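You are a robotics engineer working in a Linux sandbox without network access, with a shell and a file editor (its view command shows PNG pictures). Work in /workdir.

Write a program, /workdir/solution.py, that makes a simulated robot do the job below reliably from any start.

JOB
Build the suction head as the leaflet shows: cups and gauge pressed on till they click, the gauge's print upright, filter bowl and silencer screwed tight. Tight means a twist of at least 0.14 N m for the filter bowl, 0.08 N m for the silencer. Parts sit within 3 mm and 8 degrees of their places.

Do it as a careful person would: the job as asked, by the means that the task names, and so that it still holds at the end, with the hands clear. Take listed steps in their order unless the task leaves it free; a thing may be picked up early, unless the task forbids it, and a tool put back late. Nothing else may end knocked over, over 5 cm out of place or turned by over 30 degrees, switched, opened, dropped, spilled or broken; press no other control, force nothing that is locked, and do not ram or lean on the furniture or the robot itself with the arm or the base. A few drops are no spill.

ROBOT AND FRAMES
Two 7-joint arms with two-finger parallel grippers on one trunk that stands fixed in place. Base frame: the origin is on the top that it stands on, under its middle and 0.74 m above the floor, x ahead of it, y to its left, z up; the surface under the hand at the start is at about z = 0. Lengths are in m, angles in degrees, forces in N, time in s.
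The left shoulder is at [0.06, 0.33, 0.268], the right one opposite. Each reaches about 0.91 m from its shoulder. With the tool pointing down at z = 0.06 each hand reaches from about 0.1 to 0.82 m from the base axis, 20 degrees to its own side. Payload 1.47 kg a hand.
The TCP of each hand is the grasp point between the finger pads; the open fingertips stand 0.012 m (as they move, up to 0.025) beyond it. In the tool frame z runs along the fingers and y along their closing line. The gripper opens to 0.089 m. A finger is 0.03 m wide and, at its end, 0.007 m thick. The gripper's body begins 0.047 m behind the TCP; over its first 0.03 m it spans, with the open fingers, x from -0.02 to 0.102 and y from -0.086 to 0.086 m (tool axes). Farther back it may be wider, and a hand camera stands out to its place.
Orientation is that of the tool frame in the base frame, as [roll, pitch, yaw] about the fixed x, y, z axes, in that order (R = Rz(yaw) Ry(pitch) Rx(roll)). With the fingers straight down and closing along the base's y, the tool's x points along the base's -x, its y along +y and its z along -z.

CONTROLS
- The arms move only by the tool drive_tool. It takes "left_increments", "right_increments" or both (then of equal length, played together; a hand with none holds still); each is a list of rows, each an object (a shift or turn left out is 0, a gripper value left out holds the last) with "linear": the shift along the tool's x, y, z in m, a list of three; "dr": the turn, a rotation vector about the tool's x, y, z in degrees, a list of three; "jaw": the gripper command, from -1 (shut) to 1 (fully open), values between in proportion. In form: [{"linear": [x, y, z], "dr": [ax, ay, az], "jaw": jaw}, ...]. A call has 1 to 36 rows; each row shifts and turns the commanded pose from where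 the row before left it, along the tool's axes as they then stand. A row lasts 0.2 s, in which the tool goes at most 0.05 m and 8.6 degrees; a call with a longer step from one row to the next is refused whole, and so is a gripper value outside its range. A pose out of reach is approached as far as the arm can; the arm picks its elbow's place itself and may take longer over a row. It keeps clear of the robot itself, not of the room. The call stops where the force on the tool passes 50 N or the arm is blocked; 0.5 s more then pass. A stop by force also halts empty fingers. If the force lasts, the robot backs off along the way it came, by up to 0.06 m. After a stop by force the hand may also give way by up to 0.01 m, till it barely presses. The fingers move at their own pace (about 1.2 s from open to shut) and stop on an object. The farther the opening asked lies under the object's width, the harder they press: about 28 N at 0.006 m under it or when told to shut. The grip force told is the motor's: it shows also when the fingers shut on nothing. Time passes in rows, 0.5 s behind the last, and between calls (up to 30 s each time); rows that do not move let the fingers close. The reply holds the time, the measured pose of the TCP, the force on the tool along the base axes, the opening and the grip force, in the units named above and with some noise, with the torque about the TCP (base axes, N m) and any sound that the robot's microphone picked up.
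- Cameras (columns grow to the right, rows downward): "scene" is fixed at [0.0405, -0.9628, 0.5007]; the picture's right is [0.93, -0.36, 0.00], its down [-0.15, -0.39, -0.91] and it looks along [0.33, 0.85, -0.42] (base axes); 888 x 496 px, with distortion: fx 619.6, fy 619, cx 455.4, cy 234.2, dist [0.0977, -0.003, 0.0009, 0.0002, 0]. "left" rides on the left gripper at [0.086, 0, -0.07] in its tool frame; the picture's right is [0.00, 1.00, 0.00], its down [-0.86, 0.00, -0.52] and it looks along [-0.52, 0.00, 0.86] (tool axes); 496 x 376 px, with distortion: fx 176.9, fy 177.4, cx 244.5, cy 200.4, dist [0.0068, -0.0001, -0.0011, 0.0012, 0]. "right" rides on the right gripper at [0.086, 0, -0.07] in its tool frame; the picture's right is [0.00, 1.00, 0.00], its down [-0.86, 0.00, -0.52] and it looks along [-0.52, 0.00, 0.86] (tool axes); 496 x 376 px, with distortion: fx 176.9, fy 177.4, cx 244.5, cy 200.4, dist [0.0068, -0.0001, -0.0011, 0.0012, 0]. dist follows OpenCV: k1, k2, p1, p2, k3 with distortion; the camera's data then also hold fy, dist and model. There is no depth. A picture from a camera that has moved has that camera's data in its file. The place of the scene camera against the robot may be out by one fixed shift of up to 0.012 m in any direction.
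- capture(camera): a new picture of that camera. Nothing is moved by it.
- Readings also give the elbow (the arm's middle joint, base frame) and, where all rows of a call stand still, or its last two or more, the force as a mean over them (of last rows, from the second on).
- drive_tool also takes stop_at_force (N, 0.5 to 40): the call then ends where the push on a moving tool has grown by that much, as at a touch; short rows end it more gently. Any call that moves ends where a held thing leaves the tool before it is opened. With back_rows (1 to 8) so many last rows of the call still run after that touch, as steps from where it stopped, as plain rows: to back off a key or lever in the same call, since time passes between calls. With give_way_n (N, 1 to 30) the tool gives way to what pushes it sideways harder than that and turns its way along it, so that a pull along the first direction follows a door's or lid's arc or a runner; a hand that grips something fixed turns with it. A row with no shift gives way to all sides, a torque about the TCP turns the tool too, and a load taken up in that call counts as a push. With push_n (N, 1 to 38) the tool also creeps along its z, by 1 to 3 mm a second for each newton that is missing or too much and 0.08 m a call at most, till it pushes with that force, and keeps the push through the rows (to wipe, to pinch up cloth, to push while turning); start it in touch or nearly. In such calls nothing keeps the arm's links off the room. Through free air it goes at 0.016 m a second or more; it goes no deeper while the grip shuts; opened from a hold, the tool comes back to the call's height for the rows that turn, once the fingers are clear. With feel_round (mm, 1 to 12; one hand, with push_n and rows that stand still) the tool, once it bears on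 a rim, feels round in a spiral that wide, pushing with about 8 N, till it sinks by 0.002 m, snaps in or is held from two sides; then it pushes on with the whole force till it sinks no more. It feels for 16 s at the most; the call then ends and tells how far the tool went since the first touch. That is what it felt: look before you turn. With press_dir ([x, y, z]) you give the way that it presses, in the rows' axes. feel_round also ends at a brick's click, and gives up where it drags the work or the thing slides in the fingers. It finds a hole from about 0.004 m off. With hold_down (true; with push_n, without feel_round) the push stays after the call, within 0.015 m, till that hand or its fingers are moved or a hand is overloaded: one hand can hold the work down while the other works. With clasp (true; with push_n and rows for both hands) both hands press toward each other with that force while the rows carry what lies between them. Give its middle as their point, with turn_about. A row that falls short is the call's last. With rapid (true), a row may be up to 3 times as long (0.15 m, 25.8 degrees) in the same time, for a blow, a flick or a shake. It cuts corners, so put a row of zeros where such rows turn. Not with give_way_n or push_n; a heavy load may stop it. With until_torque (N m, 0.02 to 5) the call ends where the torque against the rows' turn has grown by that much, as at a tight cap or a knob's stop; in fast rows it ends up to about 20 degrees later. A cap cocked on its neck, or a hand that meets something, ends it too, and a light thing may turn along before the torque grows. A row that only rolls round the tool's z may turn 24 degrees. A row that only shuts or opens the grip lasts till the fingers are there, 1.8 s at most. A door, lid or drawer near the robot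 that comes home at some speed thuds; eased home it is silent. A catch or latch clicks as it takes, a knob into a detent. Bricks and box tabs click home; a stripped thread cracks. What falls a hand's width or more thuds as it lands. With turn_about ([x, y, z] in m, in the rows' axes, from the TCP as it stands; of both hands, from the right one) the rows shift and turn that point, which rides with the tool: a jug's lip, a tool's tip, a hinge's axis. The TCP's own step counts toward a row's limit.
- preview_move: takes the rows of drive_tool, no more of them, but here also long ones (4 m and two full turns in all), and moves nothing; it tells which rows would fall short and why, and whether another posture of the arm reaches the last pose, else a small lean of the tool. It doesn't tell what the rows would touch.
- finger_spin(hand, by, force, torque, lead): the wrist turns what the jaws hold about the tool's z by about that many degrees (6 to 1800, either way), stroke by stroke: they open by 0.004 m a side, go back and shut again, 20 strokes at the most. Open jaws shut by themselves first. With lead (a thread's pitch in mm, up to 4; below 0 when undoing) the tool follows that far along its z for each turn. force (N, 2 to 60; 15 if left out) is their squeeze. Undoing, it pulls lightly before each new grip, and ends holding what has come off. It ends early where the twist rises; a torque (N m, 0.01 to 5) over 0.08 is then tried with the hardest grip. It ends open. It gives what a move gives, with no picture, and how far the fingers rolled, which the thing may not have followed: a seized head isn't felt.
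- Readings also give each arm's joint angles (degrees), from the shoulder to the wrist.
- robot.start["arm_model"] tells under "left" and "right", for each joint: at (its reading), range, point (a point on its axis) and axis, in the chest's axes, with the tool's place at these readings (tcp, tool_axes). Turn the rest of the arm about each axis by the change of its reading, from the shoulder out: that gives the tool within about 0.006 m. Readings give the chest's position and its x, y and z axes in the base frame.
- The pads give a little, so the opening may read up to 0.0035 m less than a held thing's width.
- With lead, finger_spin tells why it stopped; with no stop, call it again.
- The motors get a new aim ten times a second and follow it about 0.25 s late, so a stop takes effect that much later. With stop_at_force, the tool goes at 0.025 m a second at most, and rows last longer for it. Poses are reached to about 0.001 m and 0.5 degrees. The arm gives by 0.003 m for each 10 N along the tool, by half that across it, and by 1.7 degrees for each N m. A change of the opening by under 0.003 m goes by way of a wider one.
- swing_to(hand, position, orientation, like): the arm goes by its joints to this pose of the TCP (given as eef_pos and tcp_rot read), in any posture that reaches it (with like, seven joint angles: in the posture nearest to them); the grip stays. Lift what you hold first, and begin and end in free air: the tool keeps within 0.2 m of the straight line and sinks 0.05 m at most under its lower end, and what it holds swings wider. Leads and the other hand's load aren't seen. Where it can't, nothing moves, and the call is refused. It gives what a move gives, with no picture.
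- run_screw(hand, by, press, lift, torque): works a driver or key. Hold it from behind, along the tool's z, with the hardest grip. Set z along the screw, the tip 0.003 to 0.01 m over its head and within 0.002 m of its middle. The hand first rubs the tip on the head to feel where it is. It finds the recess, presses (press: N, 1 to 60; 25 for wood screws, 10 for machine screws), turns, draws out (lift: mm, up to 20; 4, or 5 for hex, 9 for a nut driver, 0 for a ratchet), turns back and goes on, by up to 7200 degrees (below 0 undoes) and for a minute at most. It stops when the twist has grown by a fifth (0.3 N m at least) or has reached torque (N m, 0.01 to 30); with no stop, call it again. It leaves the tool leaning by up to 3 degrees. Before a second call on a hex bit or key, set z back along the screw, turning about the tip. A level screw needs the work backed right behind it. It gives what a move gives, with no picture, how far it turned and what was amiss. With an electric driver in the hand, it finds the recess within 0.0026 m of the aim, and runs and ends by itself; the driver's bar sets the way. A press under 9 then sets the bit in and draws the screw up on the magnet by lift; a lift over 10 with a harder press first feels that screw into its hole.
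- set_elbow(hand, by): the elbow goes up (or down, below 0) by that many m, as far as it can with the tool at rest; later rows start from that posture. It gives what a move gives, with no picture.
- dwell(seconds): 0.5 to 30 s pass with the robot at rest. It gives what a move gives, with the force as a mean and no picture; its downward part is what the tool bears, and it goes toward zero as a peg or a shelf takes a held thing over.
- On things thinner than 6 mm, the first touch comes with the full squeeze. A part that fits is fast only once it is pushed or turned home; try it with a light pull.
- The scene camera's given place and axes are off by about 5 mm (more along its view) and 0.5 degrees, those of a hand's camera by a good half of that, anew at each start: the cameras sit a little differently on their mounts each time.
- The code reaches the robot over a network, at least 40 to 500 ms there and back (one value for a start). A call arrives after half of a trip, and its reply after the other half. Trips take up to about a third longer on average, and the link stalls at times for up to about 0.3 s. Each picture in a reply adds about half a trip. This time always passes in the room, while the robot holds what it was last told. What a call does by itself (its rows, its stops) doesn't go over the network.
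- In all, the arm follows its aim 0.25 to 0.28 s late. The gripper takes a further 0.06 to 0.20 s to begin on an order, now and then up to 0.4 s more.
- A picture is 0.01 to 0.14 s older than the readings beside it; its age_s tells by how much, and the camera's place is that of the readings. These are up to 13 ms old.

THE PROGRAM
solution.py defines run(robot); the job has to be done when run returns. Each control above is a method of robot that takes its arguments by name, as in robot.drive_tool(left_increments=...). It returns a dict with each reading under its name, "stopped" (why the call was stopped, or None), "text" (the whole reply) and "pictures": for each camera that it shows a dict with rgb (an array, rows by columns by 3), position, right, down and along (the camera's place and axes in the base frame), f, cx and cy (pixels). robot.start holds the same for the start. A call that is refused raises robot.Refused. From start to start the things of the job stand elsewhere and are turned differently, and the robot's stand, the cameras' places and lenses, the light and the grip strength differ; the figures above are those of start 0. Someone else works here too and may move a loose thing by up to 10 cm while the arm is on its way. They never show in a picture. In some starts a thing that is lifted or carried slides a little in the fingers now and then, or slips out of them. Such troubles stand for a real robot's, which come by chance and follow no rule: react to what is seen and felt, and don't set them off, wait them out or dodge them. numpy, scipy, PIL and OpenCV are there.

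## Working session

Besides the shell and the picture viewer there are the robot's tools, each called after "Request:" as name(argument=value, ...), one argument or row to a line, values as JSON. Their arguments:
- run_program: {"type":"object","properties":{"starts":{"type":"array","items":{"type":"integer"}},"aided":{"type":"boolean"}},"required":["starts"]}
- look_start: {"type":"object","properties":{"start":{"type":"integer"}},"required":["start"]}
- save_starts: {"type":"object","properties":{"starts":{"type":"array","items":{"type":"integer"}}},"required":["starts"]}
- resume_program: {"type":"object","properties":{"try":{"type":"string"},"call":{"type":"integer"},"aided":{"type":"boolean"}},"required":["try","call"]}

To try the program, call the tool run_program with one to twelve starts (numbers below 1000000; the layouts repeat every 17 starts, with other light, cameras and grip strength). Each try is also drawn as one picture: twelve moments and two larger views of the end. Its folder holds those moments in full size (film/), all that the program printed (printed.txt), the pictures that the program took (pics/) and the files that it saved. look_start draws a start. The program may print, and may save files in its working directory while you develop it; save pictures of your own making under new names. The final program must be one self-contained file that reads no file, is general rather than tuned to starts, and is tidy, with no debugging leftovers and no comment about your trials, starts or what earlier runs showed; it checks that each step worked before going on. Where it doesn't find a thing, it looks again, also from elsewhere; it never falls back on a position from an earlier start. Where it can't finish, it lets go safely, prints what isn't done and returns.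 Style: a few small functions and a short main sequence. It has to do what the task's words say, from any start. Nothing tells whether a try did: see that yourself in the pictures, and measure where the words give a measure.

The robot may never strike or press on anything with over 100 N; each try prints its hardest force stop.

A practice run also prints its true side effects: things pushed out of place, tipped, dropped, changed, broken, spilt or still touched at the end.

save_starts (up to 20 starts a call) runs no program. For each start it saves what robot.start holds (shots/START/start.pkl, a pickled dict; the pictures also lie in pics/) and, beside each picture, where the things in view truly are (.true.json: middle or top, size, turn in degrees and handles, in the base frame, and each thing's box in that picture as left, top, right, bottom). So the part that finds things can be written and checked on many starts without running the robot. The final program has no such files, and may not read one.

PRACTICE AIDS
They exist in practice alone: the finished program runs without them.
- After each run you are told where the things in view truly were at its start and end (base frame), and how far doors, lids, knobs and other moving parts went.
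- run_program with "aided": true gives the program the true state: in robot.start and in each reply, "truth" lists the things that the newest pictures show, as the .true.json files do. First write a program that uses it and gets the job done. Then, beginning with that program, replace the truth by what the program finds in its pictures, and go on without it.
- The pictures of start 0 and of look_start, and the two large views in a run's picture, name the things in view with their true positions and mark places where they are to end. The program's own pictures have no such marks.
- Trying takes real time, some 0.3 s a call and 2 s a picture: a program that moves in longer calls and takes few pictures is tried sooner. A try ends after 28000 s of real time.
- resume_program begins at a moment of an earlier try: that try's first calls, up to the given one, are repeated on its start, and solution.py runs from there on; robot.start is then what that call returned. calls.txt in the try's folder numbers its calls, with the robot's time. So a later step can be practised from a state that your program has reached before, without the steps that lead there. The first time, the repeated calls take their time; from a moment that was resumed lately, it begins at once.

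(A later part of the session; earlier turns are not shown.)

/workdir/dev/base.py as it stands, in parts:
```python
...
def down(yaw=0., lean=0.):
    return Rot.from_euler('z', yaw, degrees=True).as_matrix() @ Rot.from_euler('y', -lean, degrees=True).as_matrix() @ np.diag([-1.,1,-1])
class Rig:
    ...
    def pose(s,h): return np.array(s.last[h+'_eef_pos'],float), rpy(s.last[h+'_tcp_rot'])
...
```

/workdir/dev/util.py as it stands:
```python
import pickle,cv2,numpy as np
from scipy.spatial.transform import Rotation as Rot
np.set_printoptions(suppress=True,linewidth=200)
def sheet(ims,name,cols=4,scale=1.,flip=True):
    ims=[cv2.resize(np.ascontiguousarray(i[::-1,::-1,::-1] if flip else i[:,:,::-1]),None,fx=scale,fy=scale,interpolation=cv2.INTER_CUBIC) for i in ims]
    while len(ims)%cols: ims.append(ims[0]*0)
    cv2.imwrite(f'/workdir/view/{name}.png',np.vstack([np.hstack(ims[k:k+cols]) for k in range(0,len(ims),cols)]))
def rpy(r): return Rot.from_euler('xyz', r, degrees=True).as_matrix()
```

View /workdir/start0/pics/000_scene.png

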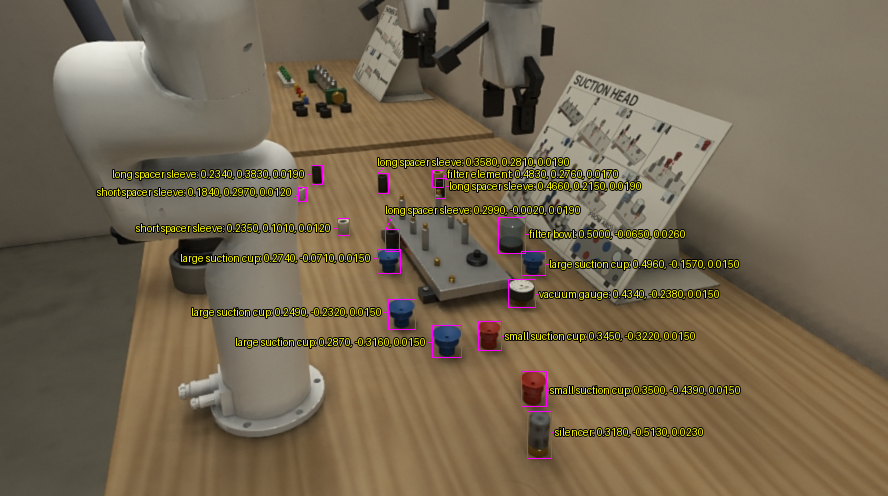

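View /workdir/view/leaf.png

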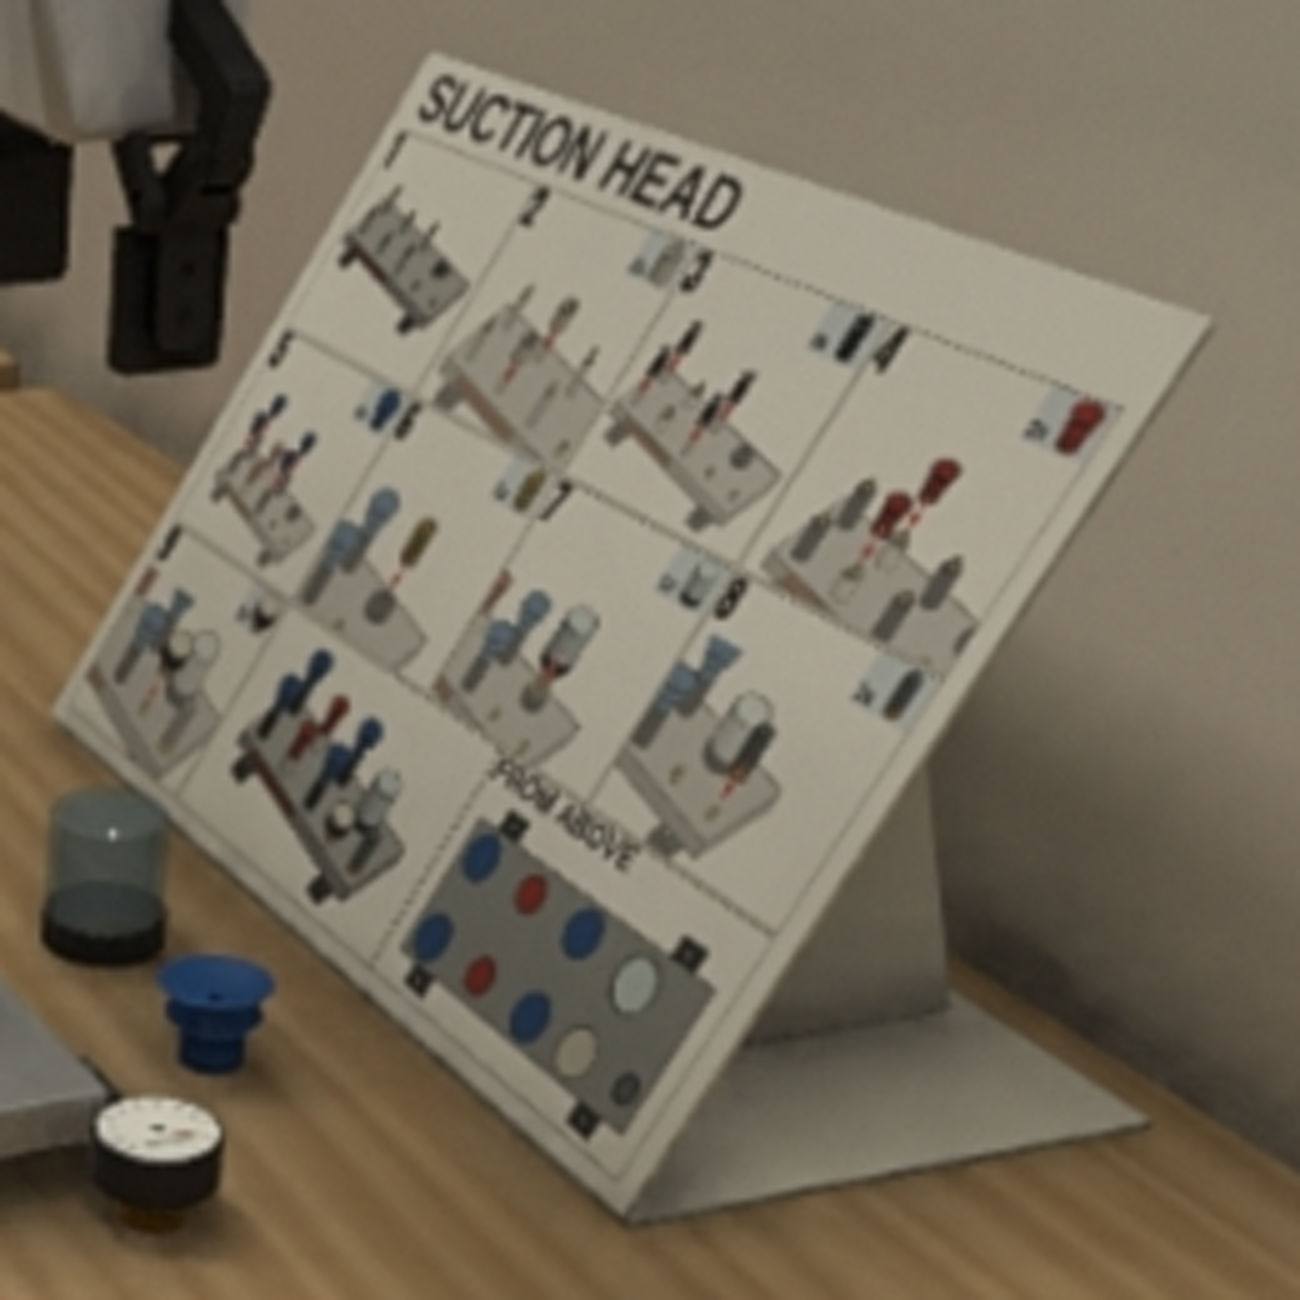

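```bash
cd /workdir/dev && cat > v1.py <<'E'
from util import *
L=pickle.load(open('../runs/005_start0/log.pkl','rb'))
print([(t,h) for t,h,r,l in L])
sheet([r['pictures'][h]['rgb'] for t,h,r,l in L][:33:1][18:30],'a',4,1)
print(L[0][2].keys()); print(L[0][2]['pictures']['left'].keys()); print(L[0][2]['truth'][:3])
C=pickle.load(open('../runs/005_start0/calls.pkl','rb'))
print(C[3][2]['text']); 
for n,kw,r in C:
    if n=='finger_spin': print(r['text'].split('\n')[0], [l for l in r['text'].split('\n') if not l.startswith(('left_','right_','chest','clock'))], r['right_tcp_rot'], r['right_width'], r['right_eef_pos'])
s=pickle.load(open('../shots/0/start.pkl','rb'))
print(s.keys()); print(s['arm_model'])
E
python v1.py; cat ../shots/0/pics/000_left.true.json | head -40
```

```text
[('pre', 'left'), ('over', 'left'), ('after', 'left'), ('pre', 'left'), ('over', 'left'), ('after', 'left'), ('pre', 'left'), ('over', 'left'), ('after', 'left'), ('pre', 'left'), ('over', 'left'), ('after', 'left'), ('pre', 'left'), ('over', 'left'), ('after', 'left'), ('pre', 'right'), ('over', 'right'), ('after', 'right'), ('pre', 'right'), ('over', 'right'), ('after', 'right'), ('pre', 'right'), ('over', 'right'), ('after', 'right'), ('pre', 'right'), ('over', 'right'), ('after', 'right'), ('pre', 'right'), ('over', 'right'), ('after', 'right'), ('pre', 'right'), ('over', 'right'), ('after', 'right')]
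dict_keys(['stopped', 'text', 'taken', 'truth', 'pictures'])
dict_keys(['position', 'right', 'down', 'along', 'f', 'cx', 'cy', 'fy', 'dist', 'model', 'age_s', 'rgb'])
[{'name': 'long spacer sleeve', 'centre': [0.234, 0.383, 0.019], 'size': [0.02, 0.02, 0.037], 'yaw': 68.0, 'tilt': 0, 'foot_top_z': [0.0, 0.037]}, {'name': 'long spacer sleeve', 'centre': [0.466, 0.215, 0.019], 'size': [0.02, 0.02, 0.037], 'yaw': -138.0, 'tilt': 0, 'foot_top_z': [0.0, 0.037]}, {'name': 'short spacer sleeve', 'centre': [0.184, 0.297, 0.012], 'size': [0.02, 0.02, 0.023], 'yaw': 101.0, 'tilt': 0, 'foot_top_z': [0.0, 0.023]}]
taken
clock: 299.8 ['fingers rolled: 360.0', 'strokes: 3'] [179.6, -0.5, -0.3] 0.0647 [0.3984, -0.1516, 0.0924]
clock: 330.2 ['fingers rolled: 360.0', 'strokes: 4'] [178.8, -0.4, -0.5] 0.0647 [0.3985, -0.1514, 0.0907]
clock: 357.6 ['fingers rolled: 174.0', 'strokes: 4', 'stopped: the twist at the wrist rose to the torque asked for'] [179.1, 0.5, 44.1] 0.0647 [0.3977, -0.1518, 0.0897]
clock: 400.7 ['fingers rolled: 360.0', 'strokes: 3'] [-179.9, 0.0, -0.5] 0.0323 [0.3381, -0.1978, 0.088]
clock: 429.3 ['fingers rolled: 360.0', 'strokes: 4'] [-179.9, 0.1, -0.5] 0.0323 [0.3382, -0.1979, 0.0872]
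clock: 464.6 ['fingers rolled: 350.0', 'strokes: 5', 'stopped: the twist at the wrist rose to the torque asked for'] [-179.5, 0.2, 5.0] 0.0323 [0.3383, -0.1979, 0.0857]
dict_keys(['stopped', 'text', 'clock', 'left_eef_pos', 'left_tcp_rot', 'left_contact_force', 'left_ft_torque', 'left_width', 'left_grip_force', 'left_joint angles', 'left_elbow', 'right_eef_pos', 'right_tcp_rot', 'right_contact_force', 'right_ft_torque', 'right_width', 'right_grip_force', 'right_joint angles', 'right_elbow', 'chest position', 'chest axes', 'pictures', 'arm_model'])
{'left': {'at': [38.51, -19.74, -15.73, 124.75, -5.46, 74.38, -154.85], 'range': [[-175.0, 175.0], [-116.0, 118.0], [-175.0, 175.0], [-3.0, 181.0], [-175.0, 175.0], [-95.0, 178.0], [-175.0, 175.0]], 'point': [[0.06, 0.33, 0.0], [0.06, 0.33, 0.0], [-0.0174, 0.3916, 0.2758], [0.0287, 0.3731, 0.2929], [0.3492, 0.2309, 0.2749], [0.3492, 0.2309, 0.2749], [0.418, 0.1986, 0.1779]], 'axis': [[0.0, 0.0, -1.0], [0.6226, 0.7825, 0.0], [0.2643, -0.2103, -0.9412], [0.3996, 0.9121, -0.0916], [-0.8719, 0.409, 0.2693], [0.4247, 0.9053, 0.0], [0.0, -0.0001, 1.0]], 'slides': [False, False, False, False, False, False, False], 'tcp': [0.418, 0.1986, 0.0281], 'tool_axes': [[-1.0, -0.0004, 0.0], [-0.0004, 1.0, 0.0001], [0.0, 0.0001, -1.0]]}, 'right': {'at': [82.08, -25.91, -50.58, 124.49, -20.6, 73.69, -139.49], 'range': [[-175.0, 175.0], [-116.0, 118.0], [-175.0, 175.0], [-3.0, 181.0], [-175.0, 175.0], [-95.0, 178.0], [-175.0, 175.0]], 'point': [[0.06, -0.33, 0.0], [0.06, -0.33, 0.0], [0.0424, -0.4568, 0.2636], [0.0867, -0.4327, 0.2782], [0.3697, -0.2266, 0.2517], [0.3697, -0.2266, 0.2517], [0.4275, -0.1772, 0.1547]], 'axis': [[0.0, 0.0, 1.0], [-0.9905, 0.1377, 0.0], [-0.0602, -0.4328, 0.8995], [-0.5333, 0.7757, 0.3375], [0.7295, 0.6237, -0.2807],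 [-0.6498, 0.7601, -0.0001], [0.0003, 0.0, -1.0]], 'slides': [False, False, False, False, False, False, False], 'tcp': [0.4276, -0.1772, 0.0049], 'tool_axes': [[-1.0, -0.0004, -0.0003], [-0.0004, 1.0, 0.0], [0.0003, 0.0, -1.0]]}}
{"time_s": 0.0, "things": [{"name": "long spacer sleeve", "centre": [0.234, 0.383, 0.019], "size": [0.02, 0.02, 0.037], "yaw": 68.0, "tilt": 0, "foot_top_z": [0.0, 0.037], "box": [365, -2, 400, 20]}, {"name": "long spacer sleeve", "centre": [0.466, 0.215, 0.019], "size": [0.02, 0.02, 0.037], "yaw": -138.0, "tilt": 0, "foot_top_z": [0.0, 0.037], "box": [248, 159, 260, 175]}, {"name": "short spacer sleeve", "centre": [0.184, 0.297, 0.012], "size": [0.02, 0.02, 0.023], "yaw": 101.0, "tilt": 0, "foot_top_z": [0.0, 0.023]}, {"name": "short spacer sleeve", "centre": [0.235, 0.101, 0.012], "size": [0.02, 0.02, 0.023], "yaw": 17.0, "tilt": 0, "foot_top_z": [0.0, 0.023], "box": [166, 0, 187, 21]}, {"name": "long spacer sleeve", "centre": [0.358, 0.281, 0.019], "size": [0.02, 0.02, 0.037], "yaw": -35.0, "tilt": 0, "foot_top_z": [0.0, 0.037], "box": [285, 100, 303, 115]}, {"name": "long spacer sleeve", "centre": [0.299, -0.002, 0.019], "size": [0.02, 0.02, 0.037], "yaw": 129.0, "tilt": 0, "foot_top_z": [0.0, 0.037], "box": [102, 53, 131, 74]}, {"name": "filter element", "centre": [0.483, 0.276, 0.017], "size": [0.022, 0.022, 0.033], "yaw": 138.0, "tilt": 0, "foot_top_z": [0.0, 0.033], "box": [275, 166, 290, 183]}, {"name": "large suction cup", "centre": [0.287, -0.316, 0.015], "size": [0.037, 0.037, 0.03], "yaw": -86.0, "tilt": 0, "foot_top_z": [0.0, 0.03]}, {"name": "large suction cup", "centre": [0.496, -0.157, 0.015], "size": [0.037, 0.037, 0.03], "yaw": -52.0, "tilt": 0, "foot_top_z": [0.0, 0.03], "box": [65, 172, 92, 190]}, {"name": "large suction cup",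 "centre": [0.274, -0.071, 0.015], "size": [0.037, 0.037, 0.03], "yaw": -24.0, "tilt": 0, "foot_top_z": [0.0, 0.03], "box": [42, 22, 83, 59]}, {"name": "large suction cup", "centre": [0.249, -0.232, 0.015], "size": [0.037, 0.037, 0.03], "yaw": -40.0, "tilt": 0, "foot_top_z": [0.0, 0.03]}, {"name": "small suction cup", "centre": [0.345, -0.322, 0.015], "size": [0.029, 0.029, 0.03], "yaw": 99.0, "tilt": 0, "foot_top_z": [0.0, 0.03]}, {"name": "small suction cup", "centre": [0.35, -0.439, 0.015], "size": [0.029, 0.029, 0.03], "yaw": 74.0, "tilt": 0, "foot_top_z": [0.0, 0.03]}, {"name": "filter bowl", "centre": [0.5, -0.065, 0.026], "size": [0.042, 0.042, 0.052], "yaw": -110.0, "tilt": 0, "foot_top_z": [0.0, 0.053], "box": [103, 169, 139, 198]}, {"name": "silencer", "centre": [0.318, -0.513, 0.023], "size": [0.022, 0.022, 0.046], "yaw": -50.0, "tilt": 0, "foot_top_z": [0.0, 0.046]}, {"name": "vacuum gauge", "centre": [0.434, -0.238, 0.015], "size": [0.039, 0.039, 0.03], "yaw": -1.0, "tilt": 0, "foot_top_z": [0.0, 0.03], "box": [3, 140, 38, 163]}]}
```

View /workdir/view/a.png

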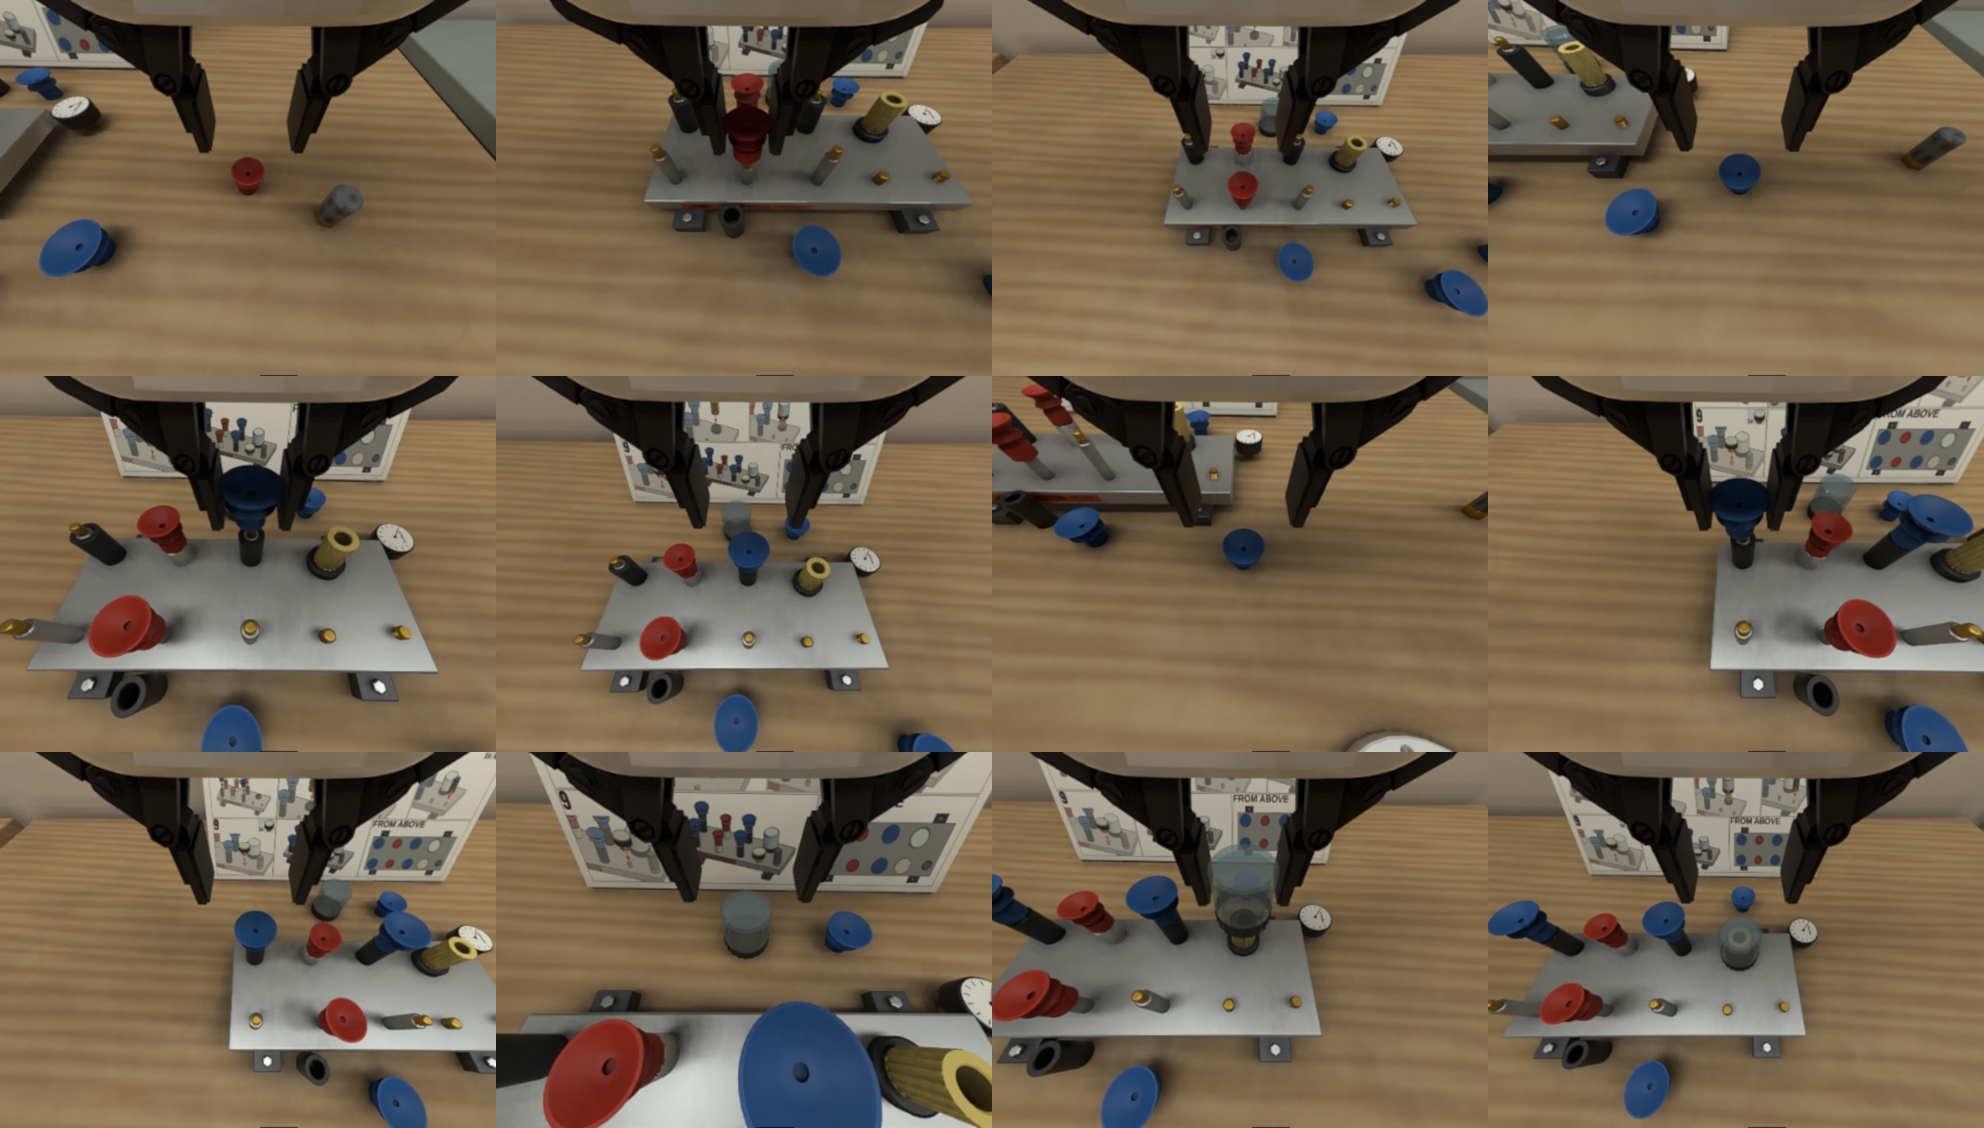

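View /workdir/view/layouts.png

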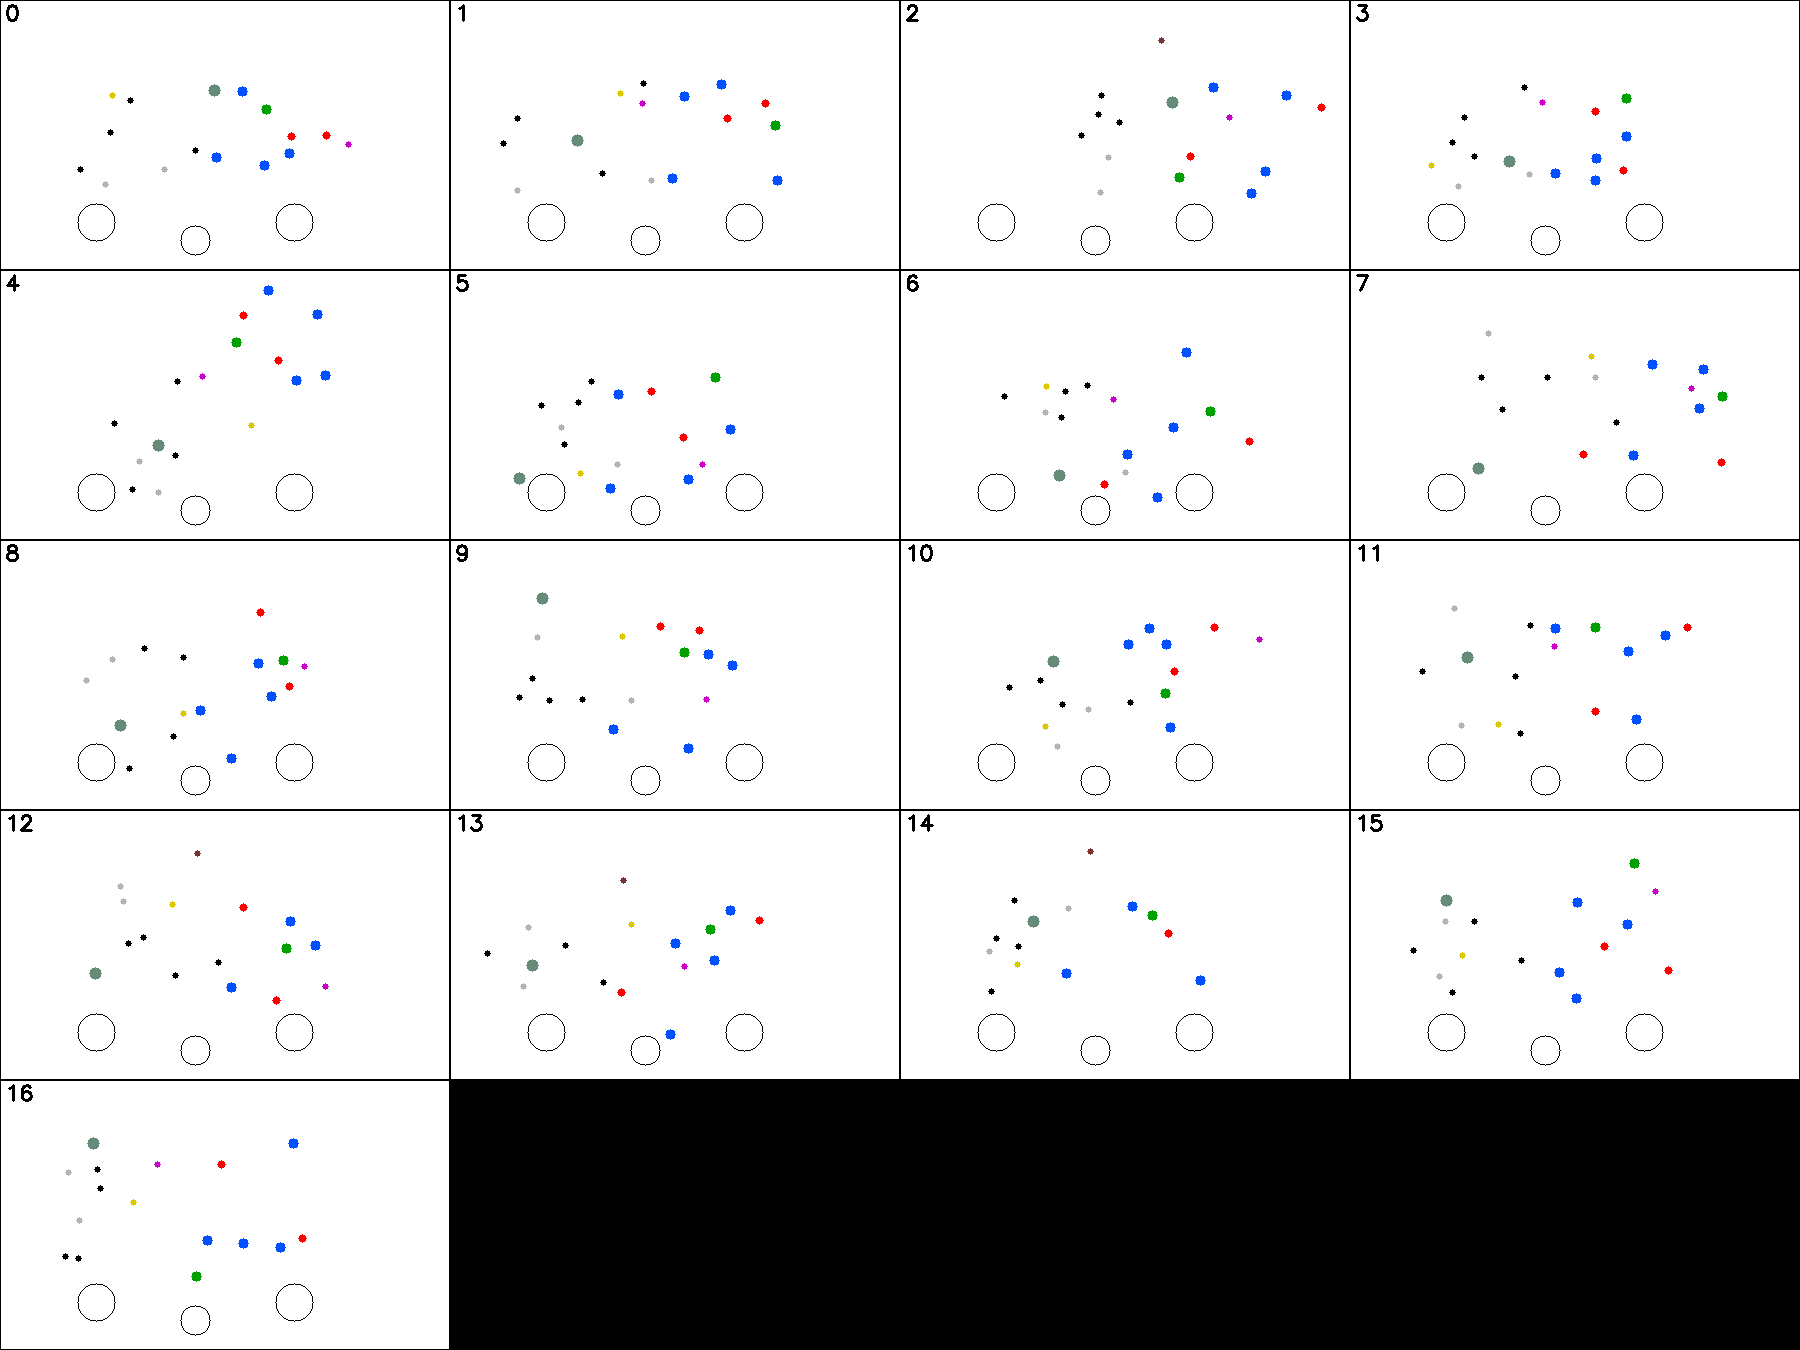

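```bash
mkdir -p /workdir/src && cd /workdir/src && cat > a_geometry.py <<'E'
import cv2
import numpy as np
from scipy.optimize import least_squares
from scipy.spatial.transform import Rotation

MM = 0.001
UP = np.array([0.0, 0.0, 1.0])
PLATE = np.array([146.5, 56.6, 34.5]) * MM      # half length, half width, height
LEAFLET_HALF_WIDTH, LEAFLET_SLOPE, LEAFLET_DEPTH = 0.21, np.radians(55), 0.2


class Trouble(Exception):
    """A step that didn't work."""


# ---------------------------------------------------------------- geometry

def turn(vector):
    return Rotation.from_rotvec(vector).as_matrix()


def about_z(degrees):
    return turn([0, 0, np.radians(degrees)])


def about_y(degrees):
    return turn([0, np.radians(degrees), 0])


def length(v):
    return np.linalg.norm(v, axis=-1)


def unit(v):
    return v / np.maximum(length(v), 1e-12)[..., None]


def wrap(degrees):
    return (degrees + 180) % 360 - 180


def ramp(x, low, high):
    return np.clip((x - low) / (high - low), 0, 1)


def grid(*ranges):
    return np.stack(np.meshgrid(*ranges, indexing="ij"), -1)


class Frame:
    def __init__(self, origin, axes=np.eye(3)):
        self.origin, self.axes = np.array(origin, float), axes

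    def out(self, points):
        return points @ self.axes.T + self.origin

    def into(self, points):
        return (points - self.origin) @ self.axes


def on_table(x, y, yaw=0.0):
    return Frame([x, y, 0], about_z(yaw))


def tool_frame(pose):
    """A hand's pose is x, y, z, yaw and lean; with no lean the fingers point straight down."""
    return Frame(pose[:3], about_z(pose[3]) @ about_y(180 - pose[4]))


E
cat > b_camera.py <<'E'
# ---------------------------------------------------------------- pictures

FINGER_ROW = 226                                # below this row the fingers may hide things


class View:
    """A hand camera's picture. `error` is the camera's shift and turn on its mount."""

    def __init__(self, picture, error):
        self.rgb, self.error = picture["rgb"].astype(np.float32), error
        self.focal, self.centre = np.array([picture["f"], picture["fy"]]), np.array([picture["cx"], picture["cy"]])
        self.dist = picture["dist"]
        axes = np.column_stack([picture["right"], picture["down"], picture["along"]])
        self.given = Frame(picture["position"], Rotation.from_matrix(axes).as_matrix())
        self.tint = tint_against_wood(self.rgb)

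    @property
    def eye(self):
        return self.given.out(self.error[:3])

    def project(self, points):
        seen = (points - self.eye) @ (self.given.axes @ turn(self.error[3:]))
        x, y = np.moveaxis(np.clip(seen[..., :2] / np.maximum(seen[..., 2:], 1e-4), -3, 3), -1, 0)
        k1, k2, p1, p2, k3 = self.dist
        r2 = x * x + y * y
        radial = 1 + r2 * (k1 + r2 * (k2 + r2 * k3))
        bent = [x * radial + 2 * p1 * x * y + p2 * (r2 + 2 * x * x), y * radial + 2 * p2 * x * y + p1 * (r2 + 2 * y * y)]
        return np.stack(bent, -1) * self.focal + self.centre


def tint_against_wood(rgb):
    """Per pixel: log red/green, log green/blue and log brightness, less those of the table's wood."""
    log = np.log(cv2.GaussianBlur(rgb, (0, 0), 0.6) + 8)
    tint = np.dstack([log[..., 0] - log[..., 1], log[..., 1] - log[..., 2], log.mean(2)])
    lit = tint[:FINGER_ROW:2, ::2].reshape(-1, 3)
    lit = lit[lit[:, 2] >= np.percentile(lit[:, 2], 15)]
    warmth = lit[:, 0] + lit[:, 1]
    return tint - np.median(lit[abs(warmth - np.percentile(warmth, 85)) < 0.08], 0)


def sample(image, pixels, smooth=cv2.INTER_LINEAR):
    """The image's values at these pixels; zero outside it."""
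    rows = pixels.astype(np.float32).reshape(-1, pixels.shape[-2], 2)
    return cv2.remap(image, rows, None, smooth).reshape(pixels.shape[:-1] + image.shape[2:])


def greyness(tint):
    return ramp(-tint[..., 0] - tint[..., 1], 0.12, 0.26)


def best_match(views, level, template, yaws):
    """Score, x, y and yaw of the best place for a template of (grey, dark) weights at this height."""
    step = 0.004
    spots = grid(np.arange(0, 0.9, step), np.arange(-0.7, 0.7, step), [level])[:, :, 0]
    looks = [np.dstack([2 * greyness(v.tint) - 1, ramp(-v.tint[..., 2], 0.3, 0.7), np.ones_like(v.tint[..., 0])]) for v in views]
    seen = sum(sample(look[:FINGER_ROW], view.project(spots)) for look, view in zip(looks, views))
    seen = seen / np.maximum(seen[..., 2:], 1)
    around, best = grid(*[np.arange(-62, 63) * step] * 2), (-np.inf,)
    for yaw in yaws:
        weights = template(*np.moveaxis(around @ about_z(yaw)[:2, :2], -1, 0))
        score = sum(cv2.filter2D(seen[..., k], -1, w, borderType=cv2.BORDER_CONSTANT) for k, w in enumerate(weights))
        at = np.unravel_index(score.argmax(), score.shape)
        best = max(best, (score[at], *spots[at][:2], yaw))
    return best


def share(mask):
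    return mask / mask.sum()


def plate_template(u, v):
    outside = np.maximum(abs(u) - PLATE[0], abs(v) - PLATE[1])
    boss = np.hypot(u - 0.082, v - 0.028) < 0.016
    return share(outside < 0) - share(abs(outside - 0.014) < 0.01), 0.5 * share(boss)


def leaflet_template(u, v):
    """The leaflet's foot edge and its two corners; the frame's origin is the middle of that edge."""
    beside, behind = abs(u) - LEAFLET_HALF_WIDTH, abs(v - 0.012) < 0.012
    edge = share(behind & (beside < 0)) - share((abs(v + 0.012) < 0.012) & (beside < 0))
    corners = share(behind & (abs(beside + 0.015) < 0.015)) - share(behind & (abs(beside - 0.015) < 0.015))
    return [0.75 * edge + 0.25 * corners]


E
cd ../dev && cat > t1.py <<'E'
from util import *
import json,time
for f in 'a_geometry b_camera'.split(): exec(open(f'../src/{f}.py').read())
for i in range(17):
    s=pickle.load(open(f'../shots/{i}/start.pkl','rb'))
    vs=[View(s['pictures'][h],np.zeros(6)) for h in ('left','right')]
    t=time.time();sc,x,y,yaw=best_match(vs,PLATE[2],plate_template,range(0,360,3))
    l=best_match(vs,0,leaflet_template,range(yaw-12,yaw+13,2))
    th={}
    for c in ('scene','left','right'):
        for t_ in json.load(open(f'../shots/{i}/pics/000_{c}.true.json'))['things']: th[tuple(t_['centre'])]=t_
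    P=on_table(x,y,yaw)
    print(i,np.round([sc,x,y,yaw],3),np.round(l,3),P.into(np.array([*l[1:3],0])).round(3),round(time.time()-t,2),[(on_table(*l[1:]).into(np.array(c)).round(3),t_['yaw']) for c,t_ in th.items() if t_['name']=='leaflet'])
print(tool_frame([0,0,0,30,20]).axes, about_z(30)@about_y(-20)@np.diag([-1,1,-1]))
E
python t1.py
```

```text
0 [  2.098   0.368  -0.068 270.   ] [  1.645   0.564  -0.084 270.   ] [0.016 0.196 0.   ] 0.98 []
1 [  2.167   0.364   0.028 270.   ] [  1.63    0.564   0.068 272.   ] [-0.04  0.2   0.  ] 0.98 []
2 [  2.089   0.372  -0.272 270.   ] [  1.676   0.572  -0.22  270.   ] [-0.052  0.2    0.   ] 0.97 [(array([0.003, 0.092, 0.133]), -91.0)]
3 [  2.222   0.368   0.028 270.   ] [  1.674   0.564   0.    268.   ] [0.028 0.196 0.   ] 0.96 []
4 [  2.055   0.384  -0.072 315.   ] [  1.789   0.476   0.072 313.   ] [-0.037  0.167  0.   ] 0.98 []
5 [  2.162   0.272   0.08  270.   ] [  1.691   0.468   0.064 270.   ] [0.016 0.196 0.   ] 0.93 []
6 [  2.108   0.272  -0.064 270.   ] [  1.653   0.464  -0.024 270.   ] [-0.04   0.192  0.   ] 0.92 []
7 [  2.133   0.372  -0.172 270.   ] [  1.656   0.564  -0.152 274.   ] [-0.02   0.192  0.   ] 0.98 []
8 [  2.132   0.316  -0.016 270.   ] [  1.717   0.5     0.064 270.   ] [-0.08   0.184  0.   ] 1.03 []
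9 [  2.271   0.368   0.124 270.   ] [  1.651   0.56    0.064 270.   ] [0.06  0.192 0.   ] 1.04 []
10 [  2.055   0.372  -0.068 270.   ] [  1.594   0.56   -0.068 270.   ] [-0.     0.188  0.   ] 1.03 []
11 [  2.231   0.368  -0.072 270.   ] [  1.729   0.564  -0.092 270.   ] [0.02  0.196 0.   ] 1.03 []
12 [  2.168   0.372  -0.068 270.   ] [  1.72    0.56   -0.008 272.   ] [-0.06   0.188  0.   ] 0.99 [(array([0.003, 0.096, 0.133]), -89.0)]
13 [  2.131   0.32    0.08  270.   ] [  1.62    0.472   0.076 268.   ] [0.004 0.152 0.   ] 1.08 [(array([0.002, 0.094, 0.133]), -92.0)]
14 [  2.195   0.368   0.028 270.   ] [  1.644   0.564   0.02  270.   ] [0.008 0.196 0.   ] 1.04 [(array([0.004, 0.099, 0.133]), -90.0)]
15 [  2.206   0.368   0.032 270.   ] [  1.595   0.552   0.04  266.   ] [-0.008  0.184  0.   ] 0.91 []
16 [  2.299   0.368   0.032 270.   ] [  1.634   0.56    0.008 270.   ] [0.024 0.192 0.   ] 0.95 []
[[-0.81379768 -0.5         0.29619813]
 [-0.46984631  0.8660254   0.17101007]
 [-0.34202014  0.         -0.93969262]] [[-0.81379768 -0.5         0.29619813]
 [-0.46984631  0.8660254   0.17101007]
 [-0.34202014  0.         -0.93969262]]
```

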